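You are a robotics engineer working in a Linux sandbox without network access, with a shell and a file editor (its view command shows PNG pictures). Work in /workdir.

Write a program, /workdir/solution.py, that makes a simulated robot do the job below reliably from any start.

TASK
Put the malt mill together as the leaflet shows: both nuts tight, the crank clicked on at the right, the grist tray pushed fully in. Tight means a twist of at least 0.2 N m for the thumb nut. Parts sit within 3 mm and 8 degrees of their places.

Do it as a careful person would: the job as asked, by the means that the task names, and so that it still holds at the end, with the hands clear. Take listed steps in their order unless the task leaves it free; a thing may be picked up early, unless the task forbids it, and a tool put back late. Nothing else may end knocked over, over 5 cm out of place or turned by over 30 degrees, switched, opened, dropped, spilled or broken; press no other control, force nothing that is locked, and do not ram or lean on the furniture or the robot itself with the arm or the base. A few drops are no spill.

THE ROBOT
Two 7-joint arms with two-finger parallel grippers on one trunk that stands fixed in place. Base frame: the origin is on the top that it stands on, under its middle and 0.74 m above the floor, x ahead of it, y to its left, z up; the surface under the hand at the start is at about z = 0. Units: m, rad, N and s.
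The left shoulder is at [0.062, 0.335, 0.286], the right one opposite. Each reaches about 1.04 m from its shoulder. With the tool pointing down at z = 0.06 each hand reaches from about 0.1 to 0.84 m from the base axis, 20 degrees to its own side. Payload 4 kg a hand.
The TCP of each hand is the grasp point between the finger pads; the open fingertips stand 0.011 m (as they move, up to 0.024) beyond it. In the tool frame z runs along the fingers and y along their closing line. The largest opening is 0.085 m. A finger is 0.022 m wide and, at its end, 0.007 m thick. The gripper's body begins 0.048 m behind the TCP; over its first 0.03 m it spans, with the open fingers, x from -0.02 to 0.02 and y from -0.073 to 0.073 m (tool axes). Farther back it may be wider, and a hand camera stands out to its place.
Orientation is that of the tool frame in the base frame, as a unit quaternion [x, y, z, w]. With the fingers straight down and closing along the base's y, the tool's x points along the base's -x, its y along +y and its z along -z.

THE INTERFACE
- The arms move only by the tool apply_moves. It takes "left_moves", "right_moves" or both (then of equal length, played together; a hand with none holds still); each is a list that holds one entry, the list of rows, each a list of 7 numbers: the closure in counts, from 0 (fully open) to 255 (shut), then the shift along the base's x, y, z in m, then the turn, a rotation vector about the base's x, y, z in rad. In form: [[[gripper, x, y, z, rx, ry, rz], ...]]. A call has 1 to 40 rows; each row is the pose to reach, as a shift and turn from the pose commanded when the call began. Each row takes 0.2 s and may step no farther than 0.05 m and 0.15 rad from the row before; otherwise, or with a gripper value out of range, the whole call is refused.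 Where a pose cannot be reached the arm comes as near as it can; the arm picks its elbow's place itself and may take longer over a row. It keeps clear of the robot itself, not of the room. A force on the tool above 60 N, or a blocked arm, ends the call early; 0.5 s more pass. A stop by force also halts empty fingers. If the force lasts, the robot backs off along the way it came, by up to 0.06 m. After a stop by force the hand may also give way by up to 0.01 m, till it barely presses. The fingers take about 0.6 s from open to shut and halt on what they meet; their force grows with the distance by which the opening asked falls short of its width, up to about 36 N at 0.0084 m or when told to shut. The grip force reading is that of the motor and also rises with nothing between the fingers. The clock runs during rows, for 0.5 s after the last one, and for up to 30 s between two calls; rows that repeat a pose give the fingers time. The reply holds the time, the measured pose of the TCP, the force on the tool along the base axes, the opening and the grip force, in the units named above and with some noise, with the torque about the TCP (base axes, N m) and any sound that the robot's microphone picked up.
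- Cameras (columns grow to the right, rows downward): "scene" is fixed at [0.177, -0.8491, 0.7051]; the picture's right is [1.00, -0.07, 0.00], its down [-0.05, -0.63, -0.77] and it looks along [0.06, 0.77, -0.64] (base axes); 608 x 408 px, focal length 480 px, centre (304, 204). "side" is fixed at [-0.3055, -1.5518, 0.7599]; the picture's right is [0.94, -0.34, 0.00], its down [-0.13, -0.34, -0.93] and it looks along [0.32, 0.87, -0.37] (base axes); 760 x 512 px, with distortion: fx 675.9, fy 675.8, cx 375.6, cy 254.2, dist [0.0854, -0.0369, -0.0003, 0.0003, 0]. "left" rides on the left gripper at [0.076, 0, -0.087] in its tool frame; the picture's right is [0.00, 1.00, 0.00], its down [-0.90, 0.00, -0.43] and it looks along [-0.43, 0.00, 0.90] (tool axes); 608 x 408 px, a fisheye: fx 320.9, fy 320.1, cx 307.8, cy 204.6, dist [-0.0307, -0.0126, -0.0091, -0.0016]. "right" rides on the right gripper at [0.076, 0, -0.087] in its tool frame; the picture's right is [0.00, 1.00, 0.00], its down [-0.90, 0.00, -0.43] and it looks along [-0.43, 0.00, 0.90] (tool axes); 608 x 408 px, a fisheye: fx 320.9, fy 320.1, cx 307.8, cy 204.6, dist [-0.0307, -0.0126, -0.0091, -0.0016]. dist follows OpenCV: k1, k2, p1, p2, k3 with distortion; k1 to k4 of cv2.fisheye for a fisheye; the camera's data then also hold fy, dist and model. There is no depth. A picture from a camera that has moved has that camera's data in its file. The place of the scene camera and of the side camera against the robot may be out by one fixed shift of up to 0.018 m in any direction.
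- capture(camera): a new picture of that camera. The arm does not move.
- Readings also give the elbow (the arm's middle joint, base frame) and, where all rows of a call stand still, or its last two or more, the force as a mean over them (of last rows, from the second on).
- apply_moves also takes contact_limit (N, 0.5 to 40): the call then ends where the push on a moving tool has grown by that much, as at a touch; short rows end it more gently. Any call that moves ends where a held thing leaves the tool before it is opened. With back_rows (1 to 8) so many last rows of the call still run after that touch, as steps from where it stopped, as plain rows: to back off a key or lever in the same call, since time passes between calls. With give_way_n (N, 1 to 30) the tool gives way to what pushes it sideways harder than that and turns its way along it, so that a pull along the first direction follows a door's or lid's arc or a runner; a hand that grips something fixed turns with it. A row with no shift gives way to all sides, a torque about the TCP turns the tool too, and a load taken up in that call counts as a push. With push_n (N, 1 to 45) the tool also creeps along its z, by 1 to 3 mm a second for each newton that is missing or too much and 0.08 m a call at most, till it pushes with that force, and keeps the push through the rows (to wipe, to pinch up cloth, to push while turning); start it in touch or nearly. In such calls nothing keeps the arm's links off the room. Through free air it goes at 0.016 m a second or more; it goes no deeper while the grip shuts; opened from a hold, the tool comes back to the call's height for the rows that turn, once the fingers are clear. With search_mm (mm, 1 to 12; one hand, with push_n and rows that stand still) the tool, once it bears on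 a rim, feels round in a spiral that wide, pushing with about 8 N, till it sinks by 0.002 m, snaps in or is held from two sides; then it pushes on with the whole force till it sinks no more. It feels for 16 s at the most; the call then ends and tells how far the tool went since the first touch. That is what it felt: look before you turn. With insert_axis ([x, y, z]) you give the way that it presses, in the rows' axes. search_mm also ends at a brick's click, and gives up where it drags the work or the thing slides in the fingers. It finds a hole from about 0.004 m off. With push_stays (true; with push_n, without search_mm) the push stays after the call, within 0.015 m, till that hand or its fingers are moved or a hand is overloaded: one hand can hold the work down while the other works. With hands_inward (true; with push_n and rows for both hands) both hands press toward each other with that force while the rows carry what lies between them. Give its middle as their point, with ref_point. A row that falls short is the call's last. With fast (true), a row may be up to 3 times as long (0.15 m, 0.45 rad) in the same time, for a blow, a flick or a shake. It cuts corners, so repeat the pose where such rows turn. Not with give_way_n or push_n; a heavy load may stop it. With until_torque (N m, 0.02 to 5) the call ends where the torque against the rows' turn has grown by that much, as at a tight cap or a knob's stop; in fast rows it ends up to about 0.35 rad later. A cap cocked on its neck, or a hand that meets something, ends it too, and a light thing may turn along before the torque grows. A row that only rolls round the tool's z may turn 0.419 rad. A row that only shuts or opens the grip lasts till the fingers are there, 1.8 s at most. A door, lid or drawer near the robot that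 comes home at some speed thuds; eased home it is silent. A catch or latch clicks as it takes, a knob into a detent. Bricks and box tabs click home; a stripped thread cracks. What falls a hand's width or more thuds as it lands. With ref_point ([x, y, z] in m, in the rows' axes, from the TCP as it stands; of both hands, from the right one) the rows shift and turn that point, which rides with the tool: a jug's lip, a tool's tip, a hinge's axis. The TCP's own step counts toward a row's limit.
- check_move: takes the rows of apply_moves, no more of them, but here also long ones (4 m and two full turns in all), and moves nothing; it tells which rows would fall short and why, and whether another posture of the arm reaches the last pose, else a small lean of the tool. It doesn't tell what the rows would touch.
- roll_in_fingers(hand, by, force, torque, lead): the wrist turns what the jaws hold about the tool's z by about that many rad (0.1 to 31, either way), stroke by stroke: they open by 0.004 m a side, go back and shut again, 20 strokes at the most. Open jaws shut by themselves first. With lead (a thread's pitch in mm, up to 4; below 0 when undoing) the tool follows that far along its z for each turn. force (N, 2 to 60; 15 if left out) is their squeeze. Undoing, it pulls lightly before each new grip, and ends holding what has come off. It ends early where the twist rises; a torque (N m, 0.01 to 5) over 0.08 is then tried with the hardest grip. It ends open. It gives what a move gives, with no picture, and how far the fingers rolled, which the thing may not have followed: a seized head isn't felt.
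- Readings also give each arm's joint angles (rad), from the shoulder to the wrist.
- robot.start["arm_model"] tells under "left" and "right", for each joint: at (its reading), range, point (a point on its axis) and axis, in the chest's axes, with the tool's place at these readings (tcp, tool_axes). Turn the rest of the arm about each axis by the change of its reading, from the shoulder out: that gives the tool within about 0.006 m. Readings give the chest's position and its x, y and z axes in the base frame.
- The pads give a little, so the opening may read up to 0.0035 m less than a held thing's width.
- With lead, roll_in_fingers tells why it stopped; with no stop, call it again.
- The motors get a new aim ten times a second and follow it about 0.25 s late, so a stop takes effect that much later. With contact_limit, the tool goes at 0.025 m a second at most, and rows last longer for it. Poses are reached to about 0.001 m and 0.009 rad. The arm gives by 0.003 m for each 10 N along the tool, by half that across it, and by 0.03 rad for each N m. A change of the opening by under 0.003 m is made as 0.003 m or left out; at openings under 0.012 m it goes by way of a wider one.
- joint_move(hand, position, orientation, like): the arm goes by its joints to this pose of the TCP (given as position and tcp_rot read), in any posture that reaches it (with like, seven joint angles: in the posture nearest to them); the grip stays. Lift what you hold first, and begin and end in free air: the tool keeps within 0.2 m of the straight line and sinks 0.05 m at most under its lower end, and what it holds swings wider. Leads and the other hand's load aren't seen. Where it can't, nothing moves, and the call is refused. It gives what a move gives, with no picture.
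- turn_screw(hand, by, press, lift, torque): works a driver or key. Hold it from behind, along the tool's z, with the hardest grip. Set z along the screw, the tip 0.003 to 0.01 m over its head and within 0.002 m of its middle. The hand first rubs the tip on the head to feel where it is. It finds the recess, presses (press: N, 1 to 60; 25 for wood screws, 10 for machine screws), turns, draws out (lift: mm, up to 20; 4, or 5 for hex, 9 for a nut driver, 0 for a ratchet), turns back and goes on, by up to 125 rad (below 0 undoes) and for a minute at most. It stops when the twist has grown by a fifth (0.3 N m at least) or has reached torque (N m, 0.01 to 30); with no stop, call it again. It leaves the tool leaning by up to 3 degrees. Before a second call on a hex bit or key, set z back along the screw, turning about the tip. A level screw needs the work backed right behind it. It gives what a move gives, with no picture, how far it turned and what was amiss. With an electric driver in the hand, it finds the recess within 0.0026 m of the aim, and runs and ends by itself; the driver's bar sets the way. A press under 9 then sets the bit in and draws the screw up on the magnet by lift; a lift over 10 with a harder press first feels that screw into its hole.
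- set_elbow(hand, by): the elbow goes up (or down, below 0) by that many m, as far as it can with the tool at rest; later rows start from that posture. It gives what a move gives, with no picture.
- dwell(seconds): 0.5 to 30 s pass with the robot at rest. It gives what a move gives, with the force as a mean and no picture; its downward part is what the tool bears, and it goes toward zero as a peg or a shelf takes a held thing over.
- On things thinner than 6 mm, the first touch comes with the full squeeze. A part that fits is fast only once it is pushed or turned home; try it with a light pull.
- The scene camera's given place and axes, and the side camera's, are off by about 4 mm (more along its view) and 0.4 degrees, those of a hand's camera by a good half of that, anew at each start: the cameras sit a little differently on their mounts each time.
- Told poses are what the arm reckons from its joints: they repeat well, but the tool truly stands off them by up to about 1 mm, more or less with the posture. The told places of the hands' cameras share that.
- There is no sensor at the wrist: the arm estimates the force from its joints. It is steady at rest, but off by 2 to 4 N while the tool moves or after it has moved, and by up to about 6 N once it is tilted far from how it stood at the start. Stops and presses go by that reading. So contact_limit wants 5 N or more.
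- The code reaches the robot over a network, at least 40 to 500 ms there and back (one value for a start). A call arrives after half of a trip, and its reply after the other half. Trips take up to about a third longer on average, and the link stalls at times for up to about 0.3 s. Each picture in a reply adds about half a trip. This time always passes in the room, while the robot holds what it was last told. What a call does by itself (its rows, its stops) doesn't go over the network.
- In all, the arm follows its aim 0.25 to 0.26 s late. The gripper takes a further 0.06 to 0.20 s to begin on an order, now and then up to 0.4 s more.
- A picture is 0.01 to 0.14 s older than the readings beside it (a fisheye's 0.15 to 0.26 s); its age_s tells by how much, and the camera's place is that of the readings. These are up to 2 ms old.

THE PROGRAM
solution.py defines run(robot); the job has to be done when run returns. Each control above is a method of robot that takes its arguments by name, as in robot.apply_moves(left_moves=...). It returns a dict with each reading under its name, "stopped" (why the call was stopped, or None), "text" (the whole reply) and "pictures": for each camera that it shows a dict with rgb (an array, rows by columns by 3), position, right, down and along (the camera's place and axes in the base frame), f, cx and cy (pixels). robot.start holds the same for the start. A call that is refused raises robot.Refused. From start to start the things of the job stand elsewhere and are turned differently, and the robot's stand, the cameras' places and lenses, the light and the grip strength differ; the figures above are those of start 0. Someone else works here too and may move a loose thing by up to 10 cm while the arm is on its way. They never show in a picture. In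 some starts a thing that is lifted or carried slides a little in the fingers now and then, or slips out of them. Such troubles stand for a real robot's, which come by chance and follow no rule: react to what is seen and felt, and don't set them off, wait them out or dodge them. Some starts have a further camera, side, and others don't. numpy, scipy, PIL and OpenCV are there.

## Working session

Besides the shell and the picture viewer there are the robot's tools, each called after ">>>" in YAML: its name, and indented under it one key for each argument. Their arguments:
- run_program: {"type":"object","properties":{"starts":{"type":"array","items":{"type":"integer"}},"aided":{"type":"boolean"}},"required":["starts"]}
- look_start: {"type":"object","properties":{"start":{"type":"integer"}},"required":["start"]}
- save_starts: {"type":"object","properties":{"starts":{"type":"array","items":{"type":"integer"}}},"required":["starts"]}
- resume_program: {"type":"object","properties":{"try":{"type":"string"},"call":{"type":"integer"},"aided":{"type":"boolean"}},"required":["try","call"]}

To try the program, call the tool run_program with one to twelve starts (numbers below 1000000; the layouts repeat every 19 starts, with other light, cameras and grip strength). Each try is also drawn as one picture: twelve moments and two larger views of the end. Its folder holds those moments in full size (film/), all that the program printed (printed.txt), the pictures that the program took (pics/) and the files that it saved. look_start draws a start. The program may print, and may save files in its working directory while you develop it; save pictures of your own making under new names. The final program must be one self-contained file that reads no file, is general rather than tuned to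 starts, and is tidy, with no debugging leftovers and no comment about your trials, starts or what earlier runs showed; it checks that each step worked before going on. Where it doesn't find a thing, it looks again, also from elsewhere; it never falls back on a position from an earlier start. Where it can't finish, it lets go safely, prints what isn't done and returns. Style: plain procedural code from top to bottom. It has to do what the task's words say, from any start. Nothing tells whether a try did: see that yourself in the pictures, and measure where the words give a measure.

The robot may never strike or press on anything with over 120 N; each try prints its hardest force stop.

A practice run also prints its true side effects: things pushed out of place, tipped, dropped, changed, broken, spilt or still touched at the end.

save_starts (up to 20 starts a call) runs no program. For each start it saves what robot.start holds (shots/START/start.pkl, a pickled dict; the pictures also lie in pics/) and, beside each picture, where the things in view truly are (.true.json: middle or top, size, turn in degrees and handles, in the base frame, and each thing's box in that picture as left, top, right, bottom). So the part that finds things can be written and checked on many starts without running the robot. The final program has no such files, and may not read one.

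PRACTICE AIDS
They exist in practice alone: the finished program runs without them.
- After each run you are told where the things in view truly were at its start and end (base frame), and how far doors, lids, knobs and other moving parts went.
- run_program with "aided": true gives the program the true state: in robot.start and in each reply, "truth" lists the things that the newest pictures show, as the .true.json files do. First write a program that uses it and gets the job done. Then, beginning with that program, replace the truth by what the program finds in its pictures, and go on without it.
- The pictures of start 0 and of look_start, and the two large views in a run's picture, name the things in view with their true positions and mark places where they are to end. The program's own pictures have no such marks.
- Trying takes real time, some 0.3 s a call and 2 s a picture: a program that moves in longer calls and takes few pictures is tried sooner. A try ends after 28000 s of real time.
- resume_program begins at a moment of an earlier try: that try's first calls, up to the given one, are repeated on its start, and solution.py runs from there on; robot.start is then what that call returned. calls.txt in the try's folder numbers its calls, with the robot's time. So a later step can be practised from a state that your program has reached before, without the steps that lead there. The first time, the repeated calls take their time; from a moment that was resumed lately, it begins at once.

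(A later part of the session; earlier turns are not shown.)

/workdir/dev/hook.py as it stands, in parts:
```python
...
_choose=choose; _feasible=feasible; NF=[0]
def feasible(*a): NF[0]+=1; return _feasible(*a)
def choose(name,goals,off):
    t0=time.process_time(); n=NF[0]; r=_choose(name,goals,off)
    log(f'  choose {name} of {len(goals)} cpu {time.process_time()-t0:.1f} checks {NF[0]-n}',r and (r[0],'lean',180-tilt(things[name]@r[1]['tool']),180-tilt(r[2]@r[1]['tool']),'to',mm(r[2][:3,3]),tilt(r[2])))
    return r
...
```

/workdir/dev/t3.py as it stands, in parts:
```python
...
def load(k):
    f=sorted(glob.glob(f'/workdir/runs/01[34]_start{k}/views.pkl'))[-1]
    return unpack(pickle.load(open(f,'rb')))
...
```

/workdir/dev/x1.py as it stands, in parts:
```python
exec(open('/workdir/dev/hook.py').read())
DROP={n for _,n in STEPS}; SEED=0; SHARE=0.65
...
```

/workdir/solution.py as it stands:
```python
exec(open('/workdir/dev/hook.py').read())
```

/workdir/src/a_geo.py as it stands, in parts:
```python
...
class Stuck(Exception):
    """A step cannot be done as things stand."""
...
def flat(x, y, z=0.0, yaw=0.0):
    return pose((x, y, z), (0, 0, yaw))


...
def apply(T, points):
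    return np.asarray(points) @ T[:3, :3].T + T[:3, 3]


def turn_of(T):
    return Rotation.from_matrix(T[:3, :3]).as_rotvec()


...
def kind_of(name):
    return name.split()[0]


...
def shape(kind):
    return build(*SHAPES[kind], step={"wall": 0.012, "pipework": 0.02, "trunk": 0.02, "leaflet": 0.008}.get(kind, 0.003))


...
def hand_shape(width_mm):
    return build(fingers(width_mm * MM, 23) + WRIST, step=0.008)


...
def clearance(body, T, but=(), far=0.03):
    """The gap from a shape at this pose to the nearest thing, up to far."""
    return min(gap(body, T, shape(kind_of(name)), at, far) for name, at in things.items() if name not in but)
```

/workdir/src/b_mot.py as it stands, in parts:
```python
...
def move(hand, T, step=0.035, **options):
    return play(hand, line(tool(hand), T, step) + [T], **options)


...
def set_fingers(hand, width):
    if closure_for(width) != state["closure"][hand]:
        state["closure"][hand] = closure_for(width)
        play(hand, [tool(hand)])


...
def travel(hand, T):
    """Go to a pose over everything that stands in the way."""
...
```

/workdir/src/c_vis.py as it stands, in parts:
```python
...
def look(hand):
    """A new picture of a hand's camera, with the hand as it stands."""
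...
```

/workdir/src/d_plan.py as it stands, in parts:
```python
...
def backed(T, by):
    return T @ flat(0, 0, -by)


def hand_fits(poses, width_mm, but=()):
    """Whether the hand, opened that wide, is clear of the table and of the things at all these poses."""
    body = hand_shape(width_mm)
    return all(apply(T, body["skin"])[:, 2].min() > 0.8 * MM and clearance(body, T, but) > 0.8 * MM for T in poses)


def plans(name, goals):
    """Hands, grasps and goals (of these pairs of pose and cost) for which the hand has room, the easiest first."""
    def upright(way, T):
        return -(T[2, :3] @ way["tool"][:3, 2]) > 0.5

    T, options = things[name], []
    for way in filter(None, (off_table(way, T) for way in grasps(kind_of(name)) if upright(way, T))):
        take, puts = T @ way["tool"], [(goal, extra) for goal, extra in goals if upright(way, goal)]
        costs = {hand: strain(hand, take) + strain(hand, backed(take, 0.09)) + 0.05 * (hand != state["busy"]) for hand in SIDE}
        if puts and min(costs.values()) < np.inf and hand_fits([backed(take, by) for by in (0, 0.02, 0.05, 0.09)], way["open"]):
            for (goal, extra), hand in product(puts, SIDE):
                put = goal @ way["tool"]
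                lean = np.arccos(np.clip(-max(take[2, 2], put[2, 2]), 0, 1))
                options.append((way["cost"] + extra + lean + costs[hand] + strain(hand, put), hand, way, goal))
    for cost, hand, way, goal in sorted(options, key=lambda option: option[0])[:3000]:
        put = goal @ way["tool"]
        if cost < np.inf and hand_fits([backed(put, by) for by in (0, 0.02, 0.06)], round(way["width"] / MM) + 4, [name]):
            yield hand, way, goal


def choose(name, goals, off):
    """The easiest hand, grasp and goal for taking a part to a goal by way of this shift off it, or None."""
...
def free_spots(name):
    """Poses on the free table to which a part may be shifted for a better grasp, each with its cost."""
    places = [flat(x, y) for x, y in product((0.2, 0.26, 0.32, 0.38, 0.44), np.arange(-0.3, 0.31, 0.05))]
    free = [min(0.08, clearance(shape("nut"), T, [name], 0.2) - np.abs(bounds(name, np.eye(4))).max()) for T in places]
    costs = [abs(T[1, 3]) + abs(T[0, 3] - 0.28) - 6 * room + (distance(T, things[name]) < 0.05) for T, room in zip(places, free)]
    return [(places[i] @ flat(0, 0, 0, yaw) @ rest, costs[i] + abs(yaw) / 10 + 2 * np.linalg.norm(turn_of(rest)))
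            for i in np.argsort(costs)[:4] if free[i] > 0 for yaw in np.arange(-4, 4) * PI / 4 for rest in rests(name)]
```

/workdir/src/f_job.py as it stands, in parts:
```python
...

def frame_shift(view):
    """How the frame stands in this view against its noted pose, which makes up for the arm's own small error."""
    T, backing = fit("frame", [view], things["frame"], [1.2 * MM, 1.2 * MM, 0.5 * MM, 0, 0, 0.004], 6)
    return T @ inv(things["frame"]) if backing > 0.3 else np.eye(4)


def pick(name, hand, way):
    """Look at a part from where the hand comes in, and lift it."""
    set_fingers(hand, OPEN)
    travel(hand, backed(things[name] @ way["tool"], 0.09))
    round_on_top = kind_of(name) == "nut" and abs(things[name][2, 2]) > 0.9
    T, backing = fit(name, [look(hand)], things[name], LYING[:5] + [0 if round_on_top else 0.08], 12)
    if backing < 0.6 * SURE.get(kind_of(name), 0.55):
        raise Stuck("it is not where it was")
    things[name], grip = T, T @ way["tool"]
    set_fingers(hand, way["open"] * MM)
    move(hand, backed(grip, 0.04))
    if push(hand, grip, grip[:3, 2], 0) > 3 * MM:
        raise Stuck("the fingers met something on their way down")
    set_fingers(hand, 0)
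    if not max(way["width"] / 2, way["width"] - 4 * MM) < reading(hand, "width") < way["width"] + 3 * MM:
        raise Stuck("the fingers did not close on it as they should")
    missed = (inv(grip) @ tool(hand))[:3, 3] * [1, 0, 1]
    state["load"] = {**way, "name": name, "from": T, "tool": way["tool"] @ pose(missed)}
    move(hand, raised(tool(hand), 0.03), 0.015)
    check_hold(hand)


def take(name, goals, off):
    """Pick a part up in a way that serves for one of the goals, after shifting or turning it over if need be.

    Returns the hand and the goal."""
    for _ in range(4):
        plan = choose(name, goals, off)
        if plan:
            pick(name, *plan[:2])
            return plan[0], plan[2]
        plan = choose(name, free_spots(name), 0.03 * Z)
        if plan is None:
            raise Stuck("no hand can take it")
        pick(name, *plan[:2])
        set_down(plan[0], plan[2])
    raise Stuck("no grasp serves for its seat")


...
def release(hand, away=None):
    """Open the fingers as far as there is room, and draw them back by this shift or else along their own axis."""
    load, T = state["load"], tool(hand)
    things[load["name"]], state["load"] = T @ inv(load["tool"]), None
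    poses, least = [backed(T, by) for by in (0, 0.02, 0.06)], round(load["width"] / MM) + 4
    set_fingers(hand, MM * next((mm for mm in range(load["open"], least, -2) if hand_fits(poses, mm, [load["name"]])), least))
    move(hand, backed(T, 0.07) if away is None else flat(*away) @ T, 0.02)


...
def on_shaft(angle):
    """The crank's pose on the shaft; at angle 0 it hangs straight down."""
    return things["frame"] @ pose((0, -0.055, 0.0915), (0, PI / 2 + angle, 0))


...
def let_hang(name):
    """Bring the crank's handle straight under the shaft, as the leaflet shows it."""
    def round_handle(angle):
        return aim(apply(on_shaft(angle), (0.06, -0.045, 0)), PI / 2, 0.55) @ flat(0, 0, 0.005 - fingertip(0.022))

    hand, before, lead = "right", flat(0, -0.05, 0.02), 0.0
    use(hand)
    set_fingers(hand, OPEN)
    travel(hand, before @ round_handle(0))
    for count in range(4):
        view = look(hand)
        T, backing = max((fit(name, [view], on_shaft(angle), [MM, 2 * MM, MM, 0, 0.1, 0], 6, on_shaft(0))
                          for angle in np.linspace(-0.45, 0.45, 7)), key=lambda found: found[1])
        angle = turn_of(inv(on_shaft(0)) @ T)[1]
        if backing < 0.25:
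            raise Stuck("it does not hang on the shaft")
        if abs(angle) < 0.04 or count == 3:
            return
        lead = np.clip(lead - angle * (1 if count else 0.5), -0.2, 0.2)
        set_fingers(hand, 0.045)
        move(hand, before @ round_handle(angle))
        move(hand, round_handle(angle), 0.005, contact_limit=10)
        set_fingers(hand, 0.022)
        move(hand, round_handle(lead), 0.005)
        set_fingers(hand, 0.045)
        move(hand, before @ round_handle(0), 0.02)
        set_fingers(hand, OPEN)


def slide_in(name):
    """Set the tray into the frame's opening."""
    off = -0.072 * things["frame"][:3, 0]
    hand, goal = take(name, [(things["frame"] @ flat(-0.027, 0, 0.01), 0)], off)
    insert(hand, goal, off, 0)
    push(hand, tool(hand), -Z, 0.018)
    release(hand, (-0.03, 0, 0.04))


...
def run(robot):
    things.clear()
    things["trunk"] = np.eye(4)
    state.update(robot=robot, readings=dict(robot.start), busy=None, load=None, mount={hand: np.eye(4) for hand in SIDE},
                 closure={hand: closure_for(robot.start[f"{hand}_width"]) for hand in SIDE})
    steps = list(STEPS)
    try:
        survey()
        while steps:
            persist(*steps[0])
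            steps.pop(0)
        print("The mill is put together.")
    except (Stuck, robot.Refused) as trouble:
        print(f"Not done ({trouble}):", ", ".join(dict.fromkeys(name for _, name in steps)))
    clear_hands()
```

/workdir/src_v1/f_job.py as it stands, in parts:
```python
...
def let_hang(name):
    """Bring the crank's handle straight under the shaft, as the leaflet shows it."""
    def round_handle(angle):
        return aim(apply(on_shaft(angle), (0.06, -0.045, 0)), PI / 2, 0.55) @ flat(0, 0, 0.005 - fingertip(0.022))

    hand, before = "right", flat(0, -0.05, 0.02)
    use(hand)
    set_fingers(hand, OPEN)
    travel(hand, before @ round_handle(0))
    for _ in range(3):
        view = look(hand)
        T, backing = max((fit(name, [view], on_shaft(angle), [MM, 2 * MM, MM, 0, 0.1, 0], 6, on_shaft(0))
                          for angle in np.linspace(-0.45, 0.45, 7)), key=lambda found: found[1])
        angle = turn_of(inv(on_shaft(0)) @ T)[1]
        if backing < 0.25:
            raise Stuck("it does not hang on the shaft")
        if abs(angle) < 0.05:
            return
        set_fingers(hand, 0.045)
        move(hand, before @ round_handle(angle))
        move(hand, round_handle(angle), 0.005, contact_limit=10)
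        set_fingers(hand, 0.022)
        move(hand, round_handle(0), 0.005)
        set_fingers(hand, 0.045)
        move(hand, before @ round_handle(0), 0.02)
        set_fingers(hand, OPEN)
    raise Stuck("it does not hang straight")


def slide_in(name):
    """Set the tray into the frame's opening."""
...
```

```bash
cd /workdir; python3 - <<'E'
p='src/f_job.py'; s=open(p).read()
old=s[s.index('def frame_shift'):s.index('def pick')]
new='''def frame_shift(view):
    """How this hand last saw the frame stand against its noted pose, which makes up for the arm's own small error."""
    T, backing = fit("frame", [view], things["frame"], [1.2 * MM, 1.2 * MM, 0.5 * MM, 0, 0, 0.004], 6)
    if backing > 0.3:
        state["shift"][view["hand"]] = T @ inv(things["frame"])
    return state["shift"][view["hand"]]


'''
s=s.replace(old,new)
s=s.replace('''        plan = choose(name, free_spots(name), 0.03 * Z)
''','''        spots = free_spots(name)
        plan = choose(name, spots, 0.03 * Z, goals) or choose(name, spots, 0.03 * Z)
''')
old=s[s.index('    hand, before, lead = "right"'):s.index('def slide_in')]
new='''    hand, before = "right", flat(0, -0.05, 0.02)
    use(hand)
    set_fingers(hand, OPEN)
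    travel(hand, before @ round_handle(0))
    for allowed in (0.04, 0.09, 0.125, 0.3):
        view = look(hand)
        T, backing = max((fit(name, [view], on_shaft(angle), [MM, 2 * MM, MM, 0, 0.1, 0], 6, on_shaft(0))
                          for angle in np.linspace(-0.6, 0.6, 13)), key=lambda found: found[1])
        angle = turn_of(inv(on_shaft(0)) @ T)[1]
        if backing > 0.22 and abs(angle) < allowed:
            return
        if backing <= 0.22:
            break
        set_fingers(hand, 0.045)
        move(hand, before @ round_handle(angle))
        move(hand, round_handle(angle), 0.005, contact_limit=10)
        set_fingers(hand, 0.022)
        move(hand, round_handle(0), 0.005)
        set_fingers(hand, 0.045)
        move(hand, before @ round_handle(0), 0.02)
        set_fingers(hand, OPEN)
    raise Stuck("it does not hang on the shaft")


'''
s=s.replace(old,new)
s=s.replace('''    state.update(robot=robot, readings=dict(robot.start), busy=None, load=None, mount={hand: np.eye(4) for hand in SIDE},
''','''    state.update(robot=robot, readings=dict(robot.start), busy=None, load=None,
                 mount={hand: np.eye(4) for hand in SIDE}, shift={hand: np.eye(4) for hand in SIDE},
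''')
open(p,'w').write(s)

p='src/d_plan.py'; s=open(p).read()
s=s.replace('''def plans(name, goals):
    """Hands, grasps and goals (of these pairs of pose and cost) for which the hand has room, the easiest first."""
    def upright(way, T):
        return -(T[2, :3] @ way["tool"][:3, 2]) > 0.5

    T, options = things[name], []
''','''def plans(name, T, goals):
    """Hands, grasps and goals (of these pairs of pose and cost) for a part at T that leave room, the easiest first."""
    def upright(way, at):
        return -(at[2, :3] @ way["tool"][:3, 2]) > 0.5

    def comes_in(way):
        poses = [backed(T @ way["tool"], by) for by in (0, 0.02, 0.05, 0.09)]
        return (hand_fits(poses, way["open"], [name])
                and gap(hand_shape(way["open"]), poses[0], shape(kind_of(name)), T, 0.01) > 0.8 * MM)

    options = []
''')
s=s.replace('''        if puts and min(costs.values()) < np.inf and hand_fits([backed(take, by) for by in (0, 0.02, 0.05, 0.09)], way["open"]):
''','''        if puts and min(costs.values()) < np.inf and comes_in(way):
''')
open(p,'w').write(s)
E
sed -n '/^def plans/,$p' src/d_plan.py
```

```text
def plans(name, T, goals):
    """Hands, grasps and goals (of these pairs of pose and cost) for a part at T that leave room, the easiest first."""
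    def upright(way, at):
        return -(at[2, :3] @ way["tool"][:3, 2]) > 0.5

    def comes_in(way):
        poses = [backed(T @ way["tool"], by) for by in (0, 0.02, 0.05, 0.09)]
        return (hand_fits(poses, way["open"], [name])
                and gap(hand_shape(way["open"]), poses[0], shape(kind_of(name)), T, 0.01) > 0.8 * MM)

    options = []
    for way in filter(None, (off_table(way, T) for way in grasps(kind_of(name)) if upright(way, T))):
        take, puts = T @ way["tool"], [(goal, extra) for goal, extra in goals if upright(way, goal)]
        costs = {hand: strain(hand, take) + strain(hand, backed(take, 0.09)) + 0.05 * (hand != state["busy"]) for hand in SIDE}
        if puts and min(costs.values()) < np.inf and comes_in(way):
            for (goal, extra), hand in product(puts, SIDE):
                put = goal @ way["tool"]
                lean = np.arccos(np.clip(-max(take[2, 2], put[2, 2]), 0, 1))
                options.append((way["cost"] + extra + lean + costs[hand] + strain(hand, put), hand, way, goal))
    for cost, hand, way, goal in sorted(options, key=lambda option: option[0])[:3000]:
        put = goal @ way["tool"]
        if cost < np.inf and hand_fits([backed(put, by) for by in (0, 0.02, 0.06)], round(way["width"] / MM) + 4, [name]):
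            yield hand, way, goal


def choose(name, goals, off):
    """The easiest hand, grasp and goal for taking a part to a goal by way of this shift off it, or None."""
    refused = []
    for hand, way, goal in plans(name, goals):
        take, put = things[name] @ way["tool"], goal @ way["tool"]
        ends = np.array([take, put])[:, :3, :3]
        if len(refused) > 60:
            break
        if any(hand == other and abs(ends - those)[both].max() < 0.15 for other, those, both in refused):
            continue
        use(hand)
        hover, above = backed(take, 0.09), flat(*off) @ put
        there = arc(hand, tool(hand), hover, twist_now(hand)) + line(hover, take)
        if not (feasible(hand, there) and route(hand, tool(hand), hover, twist=twist_now(hand))):
            refused.append((hand, ends, [0]))
        elif not (feasible(hand, there + arc(hand, take, above, twist_of(hand, take)) + line(above, put))
                  and route(hand, raised(take, 0.03), above, (name, way["tool"]), twist_of(hand, take))):
            refused.append((hand, ends, [0, 1]))
        else:
            return hand, way, goal
    return None


def free_spots(name):
    """Poses on the free table to which a part may be shifted for a better grasp, each with its cost."""
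    places = [flat(x, y) for x, y in product((0.2, 0.26, 0.32, 0.38, 0.44), np.arange(-0.3, 0.31, 0.05))]
    free = [min(0.08, clearance(shape("nut"), T, [name], 0.2) - np.abs(bounds(name, np.eye(4))).max()) for T in places]
    costs = [abs(T[1, 3]) + abs(T[0, 3] - 0.28) - 6 * room + (distance(T, things[name]) < 0.05) for T, room in zip(places, free)]
    return [(places[i] @ flat(0, 0, 0, yaw) @ rest, costs[i] + abs(yaw) / 10 + 2 * np.linalg.norm(turn_of(rest)))
            for i in np.argsort(costs)[:4] if free[i] > 0 for yaw in np.arange(-4, 4) * PI / 4 for rest in rests(name)]
```

```bash
cd /workdir; python3 - <<'E'
p='src/d_plan.py'; s=open(p).read()
s=s.replace('''        return (hand_fits(poses, way["open"], [name])
                and gap(hand_shape(way["open"]), poses[0], shape(kind_of(name)), T, 0.01) > 0.8 * MM)
''','''        return (hand_fits(poses, way["open"], name)
                and all(gap(hand_shape(way["open"]), at, shape(kind_of(name)), T, 0.01) > 0.8 * MM for at in poses))
''')
s=s.replace('''def hand_fits(poses, width_mm, but=()):
    """Whether the hand, opened that wide, is clear of the table and of the things at all these poses."""
    body = hand_shape(width_mm)
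    return all(apply(T, body["skin"])[:, 2].min() > 0.8 * MM and clearance(body, T, but) > 0.8 * MM for T in poses)
''','''def hand_fits(poses, width_mm, name):
    """Whether the hand, opened that wide, is clear of the table and of all things but the named one at these poses."""
    body = hand_shape(width_mm)
    return all(apply(T, body["skin"])[:, 2].min() > 0.8 * MM and clearance(body, T, [name], 0.01) > 0.8 * MM for T in poses)
''')
s=s.replace('round(way["width"] / MM) + 4, [name]):','round(way["width"] / MM) + 4, name):')
s=s.replace('''def choose(name, goals, off):
    """The easiest hand, grasp and goal for taking a part to a goal by way of this shift off it, or None."""
    refused = []
    for hand, way, goal in plans(name, goals):
''','''def choose(name, goals, off, onward=None):
    """The easiest hand, grasp and goal for taking a part to a goal by way of this shift off it, or None.

    With onward goals, only a goal will do from which the part could be taken on to one of those."""
    refused, leads_on = [], {}
    for hand, way, goal in plans(name, things[name], goals):
''')
s=s.replace('''            continue
        use(hand)
''','''            continue
        if id(goal) not in leads_on:
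            leads_on[id(goal)] = onward is None or any(plans(name, goal, onward))
        if not leads_on[id(goal)]:
            continue
        use(hand)
''')
open(p,'w').write(s)
p='src/f_job.py'; s=open(p).read()
s=s.replace('hand_fits(poses, mm, [load["name"]])','hand_fits(poses, mm, load["name"])')
open(p,'w').write(s)
p='dev/hook.py'; s=open(p).read()
s=s.replace('def choose(name,goals,off):','def choose(name,goals,off,*a):').replace('r=_choose(name,goals,off)','r=_choose(name,goals,off,*a)')
open(p,'w').write(s)
E
timeout 560 python3 dev/t16.py
```

```text
roller 0 0.4 : r w34 c0.0 lean0 -> seat 1s
roller 0 2.2 : r w34 c0.0 lean0 -> seat 2s
roller 0 4.0 : r w34 c0.0 lean0 -> seat 2s
plate 0 0.4 : r w40 c0.0 lean0 -> seat 2s
plate 0 2.2 : r w40 c0.0 lean0 -> seat 3s
plate 0 4.0 : r w40 c0.0 lean0 -> seat 3s
plate 90 0.4 : l w40 c0.2 lean56 -> seat 2s
plate 90 2.2 : r w40 c0.1 lean0 -> down 90 | l w40 c0.2 lean56 -> seat 5s
plate 90 4.0 : l w40 c0.2 lean34 -> down 0 | r w40 c0.0 lean0 -> seat 6s
plate 90 0.4 : r w5 c0.8 lean56 -> seat 1s
plate 90 2.2 : l w5 c0.8 lean56 -> seat 1s
plate 90 4.0 : r w5 c0.8 lean0 -> down 90 | l w5 c1.2 lean45 -> seat 4s
cap 1 0 0.4 : r w62 c0.0 lean0 -> seat 2s
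cap 1 0 2.2 : r w62 c0.0 lean0 -> seat 2s
cap 1 0 4.0 : r w62 c0.0 lean0 -> seat 2s
cap 1 90 0.4 : r w62 c0.4 lean45 -> seat 2s
cap 1 90 2.2 : l w62 c0.4 lean45 -> seat 2s
cap 1 90 4.0 : r w62 c0.0 lean0 -> down 90 | l w62 c0.4 lean45 -> seat 4s
nut 1 0 0.4 : r w25 c0.0 lean0 -> seat 3s
nut 1 0 2.2 : r w25 c0.0 lean0 -> seat 3s
nut 1 0 4.0 : r w25 c0.0 lean0 -> seat 3s
nut 1 90 0.4 : l w25 c0.0 lean45 -> seat 1s
nut 1 90 2.2 : r w25 c0.0 lean0 -> down 90 | r w25 c0.0 lean34 -> seat 3s
nut 1 90 4.0 : l w25 c0.0 lean45 -> seat 2s
nut 1 180 0.4 : r w25 c0.1 lean0 -> down 180 | r w25 c0.1 lean0 -> down 180 | r w25 c0.1 lean45 -> down 90 | r w25 c0.0 lean45 -> seat 39s
nut 1 180 2.2 : r w25 c0.1 lean45 -> down 90 | r w25 c0.0 lean45 -> seat 4s
nut 1 180 4.0 : l w25 c0.1 lean45 -> down 90 | l w25 c0.0 lean45 -> seat 4s
hopper 0 0.4 : r w2 c0.0 lean0 -> seat 3s
hopper 0 2.2 : r w2 c0.0 lean0 -> seat 3s
hopper 0 4.0 : r w2 c0.0 lean0 -> seat 4s
hopper 66 0.4 : l w2 c0.3 lean33 -> seat 2s
hopper 66 2.2 : r w2 c0.5 lean10 -> seat 3s
hopper 66 4.0 : l w2 c0.3 lean33 -> seat 2s
hopper 78 0.4 : r w2 c0.0 lean33 -> seat 2s
hopper 78 2.2 : l w2 c0.0 lean44 -> seat 2s
hopper 78 4.0 : r w2 c0.0 lean22 -> seat 2s
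guard 0 0.4 : r w16 c0.0 lean0 -> seat 3s
guard 0 2.2 : r w16 c0.0 lean0 -> seat 3s
guard 0 4.0 : r w16 c0.0 lean0 -> seat 3s
guard 144 0.4 : l w3 c1.5 lean54 -> down 144 | l w3 c1.5 lean54 -> down 144 | l w3 c1.5 lean54 -> down 144 | l w3 c1.5 lean54 -> down 144 | STUCK no grasp serves for its seat 20s
guard 144 2.2 : r w3 c1.5 lean55 -> down 144 | r w3 c1.5 lean57 -> down 144 | l w3 c1.5 lean54 -> down 144 | l w3 c1.5 lean54 -> down 144 | STUCK no grasp serves for its seat 23s
guard 144 4.0 : l w3 c1.5 lean54 -> down 144 | l w3 c1.5 lean54 -> down 144 | l w3 c1.5 lean54 -> down 144 | l w3 c1.5 lean54 -> down 144 | STUCK no grasp serves for its seat 20s
crank 0 0.4 : r w21 c0.2 lean11 -> seat 3s
crank 0 2.2 : r w21 c0.0 lean11 -> seat 3s
crank 0 4.0 : r w21 c0.0 lean11 -> seat 3s
crank 180 0.4 : r w21 c0.0 lean0 -> seat 4s
crank 180 2.2 : r w21 c0.0 lean0 -> seat 4s
crank 180 4.0 : l w21 c0.0 lean0 -> seat 2s
```

```bash
cd /workdir; cat src/*.py > /tmp/all.py; python3 -m pyflakes /tmp/all.py 2>&1 | head; cp /tmp/all.py solution.py
```

```text
python3.13: No module named pyflakes
```

>>> run_program:
  starts: [100,101,102,103,104,105,106,107,108,109,110,111]

```text
start 100: the program ran to its end; ended at 779 s after 360 calls; force stops 0; side effects: none; picture: runs/023_start100/film.png
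truly, at the start (base frame, m): fluted roller middle [0.446, -0.191, 0.023], turned 180.0 degrees; crush plate middle [0.265, -0.06, 0.032], turned -90.0 degrees; bearing cap middle [0.252, 0.063, 0.006], turned -64.0 degrees; bearing cap middle [0.309, 0.143, 0.006], turned 145.0 degrees; hopper middle [0.424, 0.394, 0.042], turned 118.0 degrees; finger guard middle [0.189, 0.316, 0.014], turned -46.0 degrees; grist tray middle [0.251, -0.206, 0.02], turned 106.0 degrees; thumb nut middle [0.303, 0.245, 0.007], turned 168.0 degrees; thumb nut middle [0.454, 0.174, 0.007], turned 70.0 degrees; crank middle [0.396, -0.046, 0.011], turned 8.0 degrees; leaflet middle [0.614, 0.127, 0.133], turned -90.0 degrees; drilled pipe middle [0.392, -0.394, 0.017], turned -90.0 degrees
truly, at the end (base frame, m): fluted roller middle [0.397, 0.06, 0.092], turned 180.0 degrees; crush plate middle [0.418, 0.069, 0.096], turned -90.0 degrees; bearing cap middle [0.397, 0.03, 0.104], turned -90.0 degrees; bearing cap middle [0.397, 0.11, 0.104], turned 90.0 degrees; hopper middle [0.418, 0.07, 0.152], turned 90.0 degrees; finger guard middle [0.418, 0.07, 0.188], turned -90.0 degrees; grist tray middle [0.385, 0.07, 0.024], turned -90.0 degrees; thumb nut middle [0.376, 0.11, 0.117], turned 142.0 degrees; thumb nut middle [0.376, 0.03, 0.117], turned 44.0 degrees; crank middle [0.394, -0.017, 0.062], turned 180.0 degrees; stop end middle [0.27, -0.495, 0.019], turned -90.0 degrees; stop end middle [0.27, -0.445, 0.019], turned -90.0 degrees; drilled pipe middle [0.392, -0.494, 0.017], turned -90.0 degrees; four-way tee middle [0.431, -0.67, 0.022], turned -90.0 degrees; stop end middle [0.27, -0.395, 0.019], turned -90.0 degrees; drilled pipe middle [0.392, -0.444, 0.017], turned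 -90.0 degrees
The mill is put together.

start 101: the program ran to its end; ended at 775 s after 360 calls; force stops 0; side effects: none; picture: runs/023_start101/film.png
truly, at the start (base frame, m): fluted roller middle [0.446, -0.241, 0.023], turned 180.0 degrees; crush plate middle [0.265, -0.11, 0.032], turned -90.0 degrees; bearing cap middle [0.391, -0.129, 0.006], turned -101.0 degrees; bearing cap middle [0.147, 0.088, 0.006], turned 159.0 degrees; hopper middle [0.41, 0.218, 0.042], turned -73.0 degrees; finger guard middle [0.408, 0.375, 0.014], turned -79.0 degrees; grist tray middle [0.359, -0.335, 0.02], turned -15.0 degrees; thumb nut middle [0.311, 0.152, 0.007], turned -134.0 degrees; thumb nut middle [0.302, 0.07, 0.007], turned 68.0 degrees; crank middle [0.241, -0.231, 0.011], turned 1.0 degrees; drilled pipe middle [0.392, -0.444, 0.017], turned -90.0 degrees; stop end middle [0.27, -0.445, 0.019], turned -90.0 degrees; drilled pipe middle [0.392, -0.494, 0.017], turned -90.0 degrees; stop end middle [0.27, -0.495, 0.019], turned -90.0 degrees; drilled pipe middle [0.392, -0.544, 0.017], turned -90.0 degrees; leaflet middle [0.626, -0.03, 0.133], turned -93.0 degrees
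truly, at the end (base frame, m): fluted roller middle [0.397, 0.01, 0.092], turned -180.0 degrees; crush plate middle [0.418, 0.02, 0.096], turned 90.0 degrees; bearing cap middle [0.397, 0.06, 0.104], turned 90.0 degrees; bearing cap middle [0.397, -0.019, 0.104], turned 90.0 degrees; hopper middle [0.418, 0.021, 0.152], turned -90.0 degrees; finger guard middle [0.418, 0.021, 0.188], turned -90.0 degrees; grist tray middle [0.385, 0.021, 0.024], turned -91.0 degrees; thumb nut middle [0.376, -0.02, 0.117], turned -160.0 degrees; thumb nut middle [0.376, 0.06, 0.117], turned 40.0 degrees; crank middle [0.394, -0.067, 0.062], turned 180.0 degrees; stop end middle [0.27, -0.545, 0.019], turned -90.0 degrees; stop end middle [0.27, -0.495, 0.019], turned -90.0 degrees; drilled pipe middle [0.392, -0.544, 0.017], turned -90.0 degrees; stop end middle [0.27, -0.445, 0.019], turned -90.0 degrees; drilled pipe middle [0.392, -0.494, 0.017], turned -90.0 degrees; drilled pipe middle [0.392, -0.444, 0.017], turned -90.0 degrees
The mill is put together.

start 102: the program ran to its end; ended at 151 s after 77 calls; force stops 0; side effects: none; picture: runs/023_start102/film.png
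truly, at the start (base frame, m): fluted roller middle [0.396, -0.241, 0.023], turned 180.0 degrees; crush plate middle [0.215, -0.11, 0.032], turned -90.0 degrees; bearing cap middle [0.161, 0.303, 0.006], turned -96.0 degrees; bearing cap middle [0.271, 0.142, 0.006], turned -167.0 degrees; hopper middle [0.491, 0.362, 0.042], turned -39.0 degrees; finger guard middle [0.159, 0.027, 0.014], turned -111.0 degrees; grist tray middle [0.174, -0.34, 0.02], turned -175.0 degrees; thumb nut middle [0.415, 0.131, 0.007], turned 142.0 degrees; thumb nut middle [0.339, 0.145, 0.007], turned -142.0 degrees; crank middle [0.313, -0.105, 0.011], turned 36.0 degrees; leaflet middle [0.578, 0.016, 0.133], turned -89.0 degrees
truly, at the end (base frame, m): fluted roller middle [0.396, -0.241, 0.023], turned 180.0 degrees; crush plate middle [0.215, -0.11, 0.032], turned -90.0 degrees; bearing cap middle [0.161, 0.303, 0.006], turned -96.0 degrees; bearing cap middle [0.271, 0.142, 0.006], turned -167.0 degrees; hopper middle [0.491, 0.362, 0.042], turned -39.0 degrees; finger guard middle [0.159, 0.027, 0.014], turned -111.0 degrees; grist tray middle [0.174, -0.34, 0.02], turned -175.0 degrees; thumb nut middle [0.415, 0.131, 0.007], turned 142.0 degrees; thumb nut middle [0.339, 0.145, 0.007], turned -142.0 degrees; crank middle [0.313, -0.105, 0.011], turned 36.0 degrees; stop end middle [0.22, -0.545, 0.019], turned -90.0 degrees; drilled pipe middle [0.342, -0.544, 0.017], turned -90.0 degrees; stop end middle [0.22, -0.495, 0.019], turned -90.0 degrees; drilled pipe middle [0.342, -0.494, 0.017], turned -90.0 degrees; stop end middle [0.22, -0.445, 0.019], turned -90.0 degrees; four-way tee middle [0.381, -0.72, 0.022], turned -90.0 degrees
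Not done (the mill's frame was not found): roller, plate, cap 1, cap 2, nut 1, nut 2, hopper, guard, crank, tray

start 103: the program ran to its end; ended at 140 s after 77 calls; force stops 0; side effects: none; picture: runs/023_start103/film.png
truly, at the start (base frame, m): fluted roller middle [0.346, -0.241, 0.023], turned 180.0 degrees; crush plate middle [0.165, -0.11, 0.032], turned -90.0 degrees; bearing cap middle [0.131, 0.016, 0.006], turned 71.0 degrees; bearing cap middle [0.263, -0.11, 0.006], turned 95.0 degrees; hopper middle [0.285, 0.32, 0.042], turned -179.0 degrees; finger guard middle [0.315, 0.213, 0.014], turned 175.0 degrees; grist tray middle [0.281, -0.366, 0.02], turned -92.0 degrees; thumb nut middle [0.191, 0.164, 0.007], turned 42.0 degrees; thumb nut middle [0.16, 0.078, 0.007], turned -142.0 degrees; crank middle [0.245, -0.218, 0.011], turned -21.0 degrees; leaflet middle [0.514, 0.001, 0.133], turned -91.0 degrees; drilled pipe middle [0.292, -0.444, 0.017], turned -90.0 degrees
truly, at the end (base frame, m): fluted roller middle [0.346, -0.241, 0.023], turned 180.0 degrees; crush plate middle [0.165, -0.11, 0.032], turned -90.0 degrees; bearing cap middle [0.131, 0.016, 0.006], turned 71.0 degrees; bearing cap middle [0.263, -0.11, 0.006], turned 95.0 degrees; hopper middle [0.285, 0.32, 0.042], turned -179.0 degrees; finger guard middle [0.315, 0.213, 0.014], turned 175.0 degrees; grist tray middle [0.281, -0.366, 0.02], turned -92.0 degrees; thumb nut middle [0.191, 0.164, 0.007], turned 42.0 degrees; thumb nut middle [0.16, 0.078, 0.007], turned -142.0 degrees; crank middle [0.245, -0.218, 0.011], turned -21.0 degrees; drilled pipe middle [0.292, -0.544, 0.017], turned -90.0 degrees; stop end middle [0.17, -0.545,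 0.019], turned -90.0 degrees; drilled pipe middle [0.292, -0.494, 0.017], turned -90.0 degrees; stop end middle [0.17, -0.495, 0.019], turned -90.0 degrees; four-way tee middle [0.331, -0.72, 0.022], turned -90.0 degrees; drilled pipe middle [0.292, -0.444, 0.017], turned -90.0 degrees
Not done (the mill's frame was not found): roller, plate, cap 1, cap 2, nut 1, nut 2, hopper, guard, crank, tray

start 104: the program ran to its end; ended at 1034 s after 480 calls; force stops 0; side effects: none; picture: runs/023_start104/film.png
truly, at the start (base frame, m): fluted roller middle [0.446, -0.291, 0.023], turned 180.0 degrees; crush plate middle [0.265, -0.16, 0.032], turned -90.0 degrees; bearing cap middle [0.235, -0.083, 0.006], turned 97.0 degrees; bearing cap middle [0.27, 0.027, 0.006], turned 140.0 degrees; hopper middle [0.535, 0.266, 0.042], turned 122.0 degrees; finger guard middle [0.302, 0.311, 0.014], turned -65.0 degrees; grist tray middle [0.179, -0.356, 0.02], turned 148.0 degrees; thumb nut middle [0.271, 0.14, 0.007], turned 53.0 degrees; thumb nut middle [0.364, 0.093, 0.007], turned 84.0 degrees; crank middle [0.339, -0.22, 0.011], turned -12.0 degrees; leaflet middle [0.608, -0.089, 0.133], turned -86.0 degrees; drilled pipe middle [0.392, -0.494, 0.017], turned -90.0 degrees; drilled pipe middle [0.392, -0.544, 0.017], turned -90.0 degrees; stop end middle [0.27, -0.495, 0.019], turned -90.0 degrees
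truly, at the end (base frame, m): fluted roller middle [0.397, -0.04, 0.092], turned 180.0 degrees; crush plate middle [0.418, -0.03, 0.096], turned -90.0 degrees; bearing cap middle [0.397, 0.01, 0.104], turned 90.0 degrees; bearing cap middle [0.397, -0.07, 0.104], turned 90.0 degrees; hopper middle [0.419, -0.03, 0.152], turned 90.0 degrees; finger guard middle [0.418, -0.03, 0.188], turned -90.0 degrees; grist tray middle [0.385, -0.029, 0.024], turned -90.0 degrees; thumb nut middle [0.376, -0.07, 0.117], turned 29.0 degrees; thumb nut middle [0.376, 0.01, 0.117], turned 59.0 degrees; crank middle [0.394, -0.117, 0.062], turned 180.0 degrees; stop end middle [0.27, -0.595, 0.019], turned -90.0 degrees; stop end middle [0.27, -0.545, 0.019], turned -90.0 degrees; stop end middle [0.27, -0.495, 0.019], turned -90.0 degrees; drilled pipe middle [0.392, -0.594, 0.017], turned -90.0 degrees; drilled pipe middle [0.392, -0.544, 0.017], turned -90.0 degrees; drilled pipe middle [0.392, -0.494, 0.017], turned -90.0 degrees
plate: it does not go in
crank: it slipped out of the fingers
The mill is put together.

start 105: the program ran to its end; ended at 959 s after 398 calls; force stops 0; side effects: none; picture: runs/023_start105/film.png
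truly, at the start (base frame, m): fluted roller middle [0.396, -0.341, 0.023], turned 180.0 degrees; crush plate middle [0.215, -0.21, 0.032], turned -90.0 degrees; bearing cap middle [0.234, 0.322, 0.006], turned -8.0 degrees; bearing cap middle [0.284, -0.031, 0.006], turned 163.0 degrees; hopper middle [0.362, 0.167, 0.042], turned -106.0 degrees; finger guard middle [0.187, 0.09, 0.014], turned -93.0 degrees; grist tray middle [0.525, -0.379, 0.02], turned 172.0 degrees; thumb nut middle [0.403, 0.023, 0.007], turned 149.0 degrees; thumb nut middle [0.207, -0.079, 0.007], turned -155.0 degrees; crank middle [0.286, -0.314, 0.011], turned -39.0 degrees; leaflet middle [0.563, -0.045, 0.133], turned -95.0 degrees; drilled pipe middle [0.342, -0.544, 0.017], turned -90.0 degrees; drilled pipe middle [0.342, -0.594, 0.017], turned -90.0 degrees; stop end middle [0.22, -0.545, 0.019], turned -90.0 degrees
truly, at the end (base frame, m): fluted roller middle [0.347, -0.09, 0.092], turned 180.0 degrees; crush plate middle [0.368, -0.08, 0.096], turned 90.0 degrees; bearing cap middle [0.347, -0.04, 0.104], turned -90.0 degrees; bearing cap middle [0.347, -0.12, 0.104], turned 90.0 degrees; hopper middle [0.368, -0.08, 0.152], turned 90.0 degrees; finger guard middle [0.368, -0.079, 0.188], turned 90.0 degrees; grist tray middle [0.335, -0.079, 0.024], turned -90.0 degrees; thumb nut middle [0.326, -0.04, 0.117], turned 122.0 degrees; thumb nut middle [0.326, -0.12, 0.117], turned -180.0 degrees; crank middle [0.345, -0.167, 0.062], turned 180.0 degrees; stop end middle [0.22, -0.595, 0.019], turned -90.0 degrees; stop end middle [0.22, -0.645, 0.019], turned -90.0 degrees; stop end middle [0.22, -0.545, 0.019], turned -90.0 degrees; drilled pipe middle [0.342, -0.594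, 0.017], turned -90.0 degrees; drilled pipe middle [0.342, -0.644, 0.017], turned -90.0 degrees; drilled pipe middle [0.342, -0.544, 0.017], turned -90.0 degrees
The mill is put together.

start 106: the program ran to its end; ended at 1041 s after 445 calls; force stops 0; side effects: none; picture: runs/023_start106/film.png
truly, at the start (base frame, m): fluted roller middle [0.446, -0.291, 0.023], turned 180.0 degrees; crush plate middle [0.265, -0.16, 0.032], turned -90.0 degrees; bearing cap middle [0.266, -0.073, 0.006], turned 22.0 degrees; bearing cap middle [0.269, 0.329, 0.006], turned 95.0 degrees; hopper middle [0.544, 0.323, 0.042], turned -121.0 degrees; finger guard middle [0.298, 0.159, 0.014], turned -79.0 degrees; grist tray middle [0.328, -0.327, 0.02], turned 90.0 degrees; thumb nut middle [0.145, 0.135, 0.007], turned -45.0 degrees; thumb nut middle [0.144, -0.012, 0.007], turned 174.0 degrees; crank middle [0.355, -0.144, 0.011], turned 20.0 degrees; leaflet middle [0.613, -0.055, 0.133], turned -91.0 degrees; drilled pipe middle [0.392, -0.494, 0.017], turned -90.0 degrees; stop end middle [0.27, -0.495, 0.019], turned -90.0 degrees
truly, at the end (base frame, m): fluted roller middle [0.397, -0.04, 0.092], turned -180.0 degrees; crush plate middle [0.418, -0.03, 0.096], turned 90.0 degrees; bearing cap middle [0.397, 0.01, 0.104], turned 91.0 degrees; bearing cap middle [0.397, -0.07, 0.104], turned 90.0 degrees; hopper middle [0.418, -0.029, 0.152], turned 90.0 degrees; finger guard middle [0.418, -0.03, 0.188], turned -90.0 degrees; grist tray middle [0.385, -0.029, 0.024], turned -90.0 degrees; thumb nut middle [0.376, -0.07, 0.117], turned -76.0 degrees; thumb nut middle [0.376, 0.01, 0.117], turned 140.0 degrees; crank middle [0.393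, -0.117, 0.062], turned 180.0 degrees; stop end middle [0.27, -0.595, 0.019], turned -90.0 degrees; stop end middle [0.27, -0.545, 0.019], turned -90.0 degrees; stop end middle [0.27, -0.495, 0.019], turned -90.0 degrees; drilled pipe middle [0.392, -0.594, 0.017], turned -90.0 degrees; drilled pipe middle [0.392, -0.544, 0.017], turned -90.0 degrees; drilled pipe middle [0.392, -0.494, 0.017], turned -90.0 degrees
cap 2: it slipped out of the fingers
tray: it slipped out of the fingers
The mill is put together.

start 107: the program ran to its end; ended at 810 s after 369 calls; force stops 0; side effects: none; picture: runs/023_start107/film.png
truly, at the start (base frame, m): fluted roller middle [0.396, -0.241, 0.023], turned 180.0 degrees; crush plate middle [0.215, -0.11, 0.032], turned -90.0 degrees; bearing cap middle [0.084, 0.175, 0.006], turned -137.0 degrees; bearing cap middle [0.241, 0.038, 0.006], turned -96.0 degrees; hopper middle [0.443, 0.32, 0.042], turned 137.0 degrees; finger guard middle [0.284, 0.382, 0.014], turned -176.0 degrees; grist tray middle [0.301, -0.335, 0.02], turned 85.0 degrees; thumb nut middle [0.263, 0.225, 0.007], turned 105.0 degrees; thumb nut middle [0.394, 0.167, 0.007], turned -13.0 degrees; crank middle [0.224, -0.226, 0.011], turned -16.0 degrees; leaflet middle [0.557, -0.045, 0.133], turned -89.0 degrees; drilled pipe middle [0.342, -0.444, 0.017], turned -90.0 degrees
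truly, at the end (base frame, m): fluted roller middle [0.347, 0.01, 0.092], turned 180.0 degrees; crush plate middle [0.368, 0.02, 0.096], turned 90.0 degrees; bearing cap middle [0.347, 0.06, 0.104], turned 90.0 degrees; bearing cap middle [0.347, -0.02, 0.104], turned -91.0 degrees; hopper middle [0.369, 0.02, 0.152], turned 90.0 degrees; finger guard middle [0.368, 0.02, 0.188], turned 90.0 degrees; grist tray middle [0.335, 0.021, 0.024], turned -90.0 degrees; thumb nut middle [0.326, 0.06, 0.117], turned 78.0 degrees; thumb nut middle [0.326, -0.02, 0.117], turned -39.0 degrees; crank middle [0.343, -0.067, 0.062], turned 180.0 degrees; stop end middle [0.22, -0.545, 0.019], turned -90.0 degrees; drilled pipe middle [0.342, -0.544, 0.017], turned -90.0 degrees; stop end middle [0.22, -0.495, 0.019], turned -90.0 degrees; drilled pipe middle [0.342, -0.494, 0.017], turned -90.0 degrees; stop end middle [0.22, -0.445, 0.019], turned -90.0 degrees; four-way tee middle [0.381, -0.72, 0.022], turned -90.0 degrees
The mill is put together.

start 108: the program ran to its end; ended at 458 s after 206 calls; force stops 0; side effects: none; picture: runs/023_start108/film.png
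truly, at the start (base frame, m): fluted roller middle [0.446, -0.291, 0.023], turned 180.0 degrees; crush plate middle [0.265, -0.16, 0.032], turned -90.0 degrees; bearing cap middle [0.293, 0.077, 0.006], turned 155.0 degrees; bearing cap middle [0.143, -0.015, 0.006], turned -150.0 degrees; hopper middle [0.433, 0.32, 0.042], turned 111.0 degrees; finger guard middle [0.165, 0.217, 0.014], turned 165.0 degrees; grist tray middle [0.321, -0.404, 0.02], turned -175.0 degrees; thumb nut middle [0.325, 0.167, 0.007], turned -10.0 degrees; thumb nut middle [0.43, 0.099, 0.007], turned 105.0 degrees; crank middle [0.233, -0.273, 0.011], turned 32.0 degrees; leaflet middle [0.622, 0.036, 0.133], turned -88.0 degrees
truly, at the end (base frame, m): fluted roller middle [0.3, -0.134, 0.017], turned 164.0 degrees; crush plate middle [0.265, -0.16, 0.032], turned -90.0 degrees; bearing cap middle [0.293, 0.077, 0.006], turned 155.0 degrees; bearing cap middle [0.143, -0.015, 0.006], turned -150.0 degrees; hopper middle [0.433, 0.32, 0.042], turned 111.0 degrees; finger guard middle [0.165, 0.217, 0.014], turned 165.0 degrees; grist tray middle [0.321, -0.404, 0.02], turned -175.0 degrees; thumb nut middle [0.325, 0.167, 0.007], turned -10.0 degrees; thumb nut middle [0.43, 0.099, 0.007], turned 105.0 degrees; crank middle [0.233, -0.273, 0.011], turned 32.0 degrees; stop end middle [0.27, -0.595, 0.019], turned -90.0 degrees; stop end middle [0.27, -0.545, 0.019], turned -90.0 degrees; stop end middle [0.27, -0.495, 0.019], turned -90.0 degrees; drilled pipe middle [0.392, -0.594, 0.017], turned -90.0 degrees; drilled pipe middle [0.392, -0.544, 0.017], turned -90.0 degrees; drilled pipe middle [0.392, -0.494, 0.017], turned -90.0 degrees
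roller: it slipped out of the fingers
roller: no hand can take it
roller: no hand can take it
roller: no hand can take it
roller: no hand can take it
roller: no hand can take it
roller: no hand can take it
roller: no hand can take it
Not done (the roller could not be put on): roller, plate, cap 1, cap 2, nut 1, nut 2, hopper, guard, crank, tray

start 109: the program ran to its end; ended at 959 s after 437 calls; force stops 0; side effects: none; picture: runs/023_start109/film.png
truly, at the start (base frame, m): fluted roller middle [0.446, -0.191, 0.023], turned 180.0 degrees; crush plate middle [0.265, -0.06, 0.032], turned -90.0 degrees; bearing cap middle [0.275, 0.093, 0.006], turned 23.0 degrees; bearing cap middle [0.443, -0.067, 0.006], turned -149.0 degrees; hopper middle [0.544, 0.43, 0.042], turned 8.0 degrees; finger guard middle [0.118, 0.158, 0.014], turned -162.0 degrees; grist tray middle [0.247, -0.301, 0.02], turned 147.0 degrees; thumb nut middle [0.321, 0.282, 0.007], turned 83.0 degrees; thumb nut middle [0.347, 0.209, 0.007], turned -58.0 degrees; crank middle [0.324, -0.162, 0.011], turned 17.0 degrees; leaflet middle [0.626, 0.052, 0.133], turned -92.0 degrees
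truly, at the end (base frame, m): fluted roller middle [0.397, 0.06, 0.092], turned 180.0 degrees; crush plate middle [0.418, 0.07, 0.096], turned -90.0 degrees; bearing cap middle [0.397, 0.03, 0.104], turned -90.0 degrees; bearing cap middle [0.397, 0.109, 0.104], turned 90.0 degrees; hopper middle [0.418, 0.07, 0.152], turned -90.0 degrees; finger guard middle [0.419, 0.07, 0.188], turned 90.0 degrees; grist tray middle [0.385, 0.07, 0.024], turned -90.0 degrees; thumb nut middle [0.376, 0.03, 0.117], turned 149.0 degrees; thumb nut middle [0.376, 0.11, 0.117], turned -86.0 degrees; crank middle [0.395, -0.017, 0.062], turned 180.0 degrees; stop end middle [0.27, -0.495, 0.019], turned -90.0 degrees; stop end middle [0.27, -0.445, 0.019], turned -90.0 degrees; drilled pipe middle [0.392, -0.494, 0.017], turned -90.0 degrees; four-way tee middle [0.431, -0.67, 0.022], turned -90.0 degrees; stop end middle [0.27, -0.395, 0.019], turned -90.0 degrees; drilled pipe middle [0.392, -0.444, 0.017], turned -90.0 degrees
hopper: it slipped out of the fingers
tray: it slipped out of the fingers
The mill is put together.

start 110: the program ran to its end; ended at 518 s after 223 calls; force stops 0; side effects: none; picture: runs/023_start110/film.png
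truly, at the start (base frame, m): fluted roller middle [0.446, -0.191, 0.023], turned 180.0 degrees; crush plate middle [0.265, -0.06, 0.032], turned -90.0 degrees; bearing cap middle [0.288, 0.092, 0.006], turned 1.0 degrees; bearing cap middle [0.346, 0.184, 0.006], turned 110.0 degrees; hopper middle [0.489, 0.426, 0.042], turned 31.0 degrees; finger guard middle [0.313, 0.342, 0.014], turned 20.0 degrees; grist tray middle [0.267, -0.223, 0.02], turned -132.0 degrees; thumb nut middle [0.173, 0.253, 0.007], turned 86.0 degrees; thumb nut middle [0.123, 0.141, 0.007], turned 27.0 degrees; crank middle [0.36, -0.111, 0.011], turned 4.0 degrees; leaflet middle [0.587, 0.105, 0.133], turned -94.0 degrees
truly, at the end (base frame, m): fluted roller middle [0.397, 0.058, 0.092], turned 180.0 degrees; crush plate middle [0.418, 0.069, 0.096], turned -90.0 degrees; bearing cap middle [0.397, 0.03, 0.104], turned -90.0 degrees; bearing cap middle [0.398, 0.109, 0.104], turned 90.0 degrees; hopper middle [0.489, 0.426, 0.042], turned 31.0 degrees; finger guard middle [0.313, 0.342, 0.014], turned 20.0 degrees; grist tray middle [0.267, -0.223, 0.02], turned -132.0 degrees; thumb nut middle [0.175, 0.254, 0.007], turned 87.0 degrees; thumb nut middle [0.123, 0.141, 0.007], turned 27.0 degrees; crank middle [0.36, -0.111, 0.011], turned 4.0 degrees; stop end middle [0.27, -0.495, 0.019], turned -90.0 degrees; stop end middle [0.27, -0.445, 0.019], turned -90.0 degrees; drilled pipe middle [0.392, -0.494, 0.017], turned -90.0 degrees; four-way tee middle [0.431, -0.67, 0.022], turned -90.0 degrees; stop end middle [0.27, -0.395, 0.019], turned -90.0 degrees; drilled pipe middle [0.392, -0.444, 0.017], turned -90.0 degrees
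cap 1: it slipped out of the fingers
cap 1: the fingers did not close on it as they should
nut 1: it slipped out of the fingers
nut 1: the left hand was stopped on its way (the arm fell short)
Not done (the nut 1 could not be put on): nut 1, nut 2, hopper, guard, crank, tray

start 111: the program ran to its end; ended at 940 s after 428 calls; force stops 0; side effects: none; picture: runs/023_start111/film.png
truly, at the start (base frame, m): fluted roller middle [0.446, -0.291, 0.023], turned 180.0 degrees; crush plate middle [0.265, -0.16, 0.032], turned -90.0 degrees; bearing cap middle [0.484, 0.178, 0.006], turned 84.0 degrees; bearing cap middle [0.231, -0.085, 0.006], turned 4.0 degrees; hopper middle [0.339, 0.288, 0.042], turned -4.0 degrees; finger guard middle [0.203, 0.104, 0.014], turned -7.0 degrees; grist tray middle [0.203, -0.382, 0.02], turned -85.0 degrees; thumb nut middle [0.277, 0.022, 0.007], turned -57.0 degrees; thumb nut middle [0.302, -0.037, 0.007], turned 0.0 degrees; crank middle [0.297, -0.273, 0.011], turned 5.0 degrees; leaflet middle [0.591, -0.118, 0.133], turned -87.0 degrees; drilled pipe middle [0.392, -0.494, 0.017], turned -90.0 degrees; drilled pipe middle [0.392, -0.544, 0.017], turned -90.0 degrees; drilled pipe middle [0.392, -0.594, 0.017], turned -90.0 degrees; stop end middle [0.27, -0.495, 0.019], turned -90.0 degrees; stop end middle [0.27, -0.545, 0.019], turned -90.0 degrees
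truly, at the end (base frame, m): fluted roller middle [0.397, -0.04, 0.092], turned 180.0 degrees; crush plate middle [0.418, -0.03, 0.096], turned 90.0 degrees; bearing cap middle [0.397, -0.07, 0.104], turned 90.0 degrees; bearing cap middle [0.397, 0.01, 0.104], turned -90.0 degrees; hopper middle [0.418, -0.03, 0.152], turned -90.0 degrees; finger guard middle [0.419, -0.029, 0.188], turned -89.0 degrees; grist tray middle [0.385, -0.03, 0.024], turned -90.0 degrees; thumb nut middle [0.376, 0.01, 0.117], turned -91.0 degrees; thumb nut middle [0.376, -0.07, 0.117], turned -27.0 degrees; crank middle [0.395, -0.117, 0.062], turned 180.0 degrees; stop end middle [0.27, -0.595, 0.019], turned -90.0 degrees; stop end middle [0.27, -0.545, 0.019], turned -90.0 degrees; stop end middle [0.27, -0.495, 0.019], turned -90.0 degrees; drilled pipe middle [0.392, -0.594, 0.017], turned -90.0 degrees; drilled pipe middle [0.392, -0.544, 0.017], turned -90.0 degrees; drilled pipe middle [0.392, -0.494, 0.017], turned -90.0 degrees
cap 2: it slipped out of the fingers
nut 1: the fingers did not close on it as they should
The mill is put together.
```

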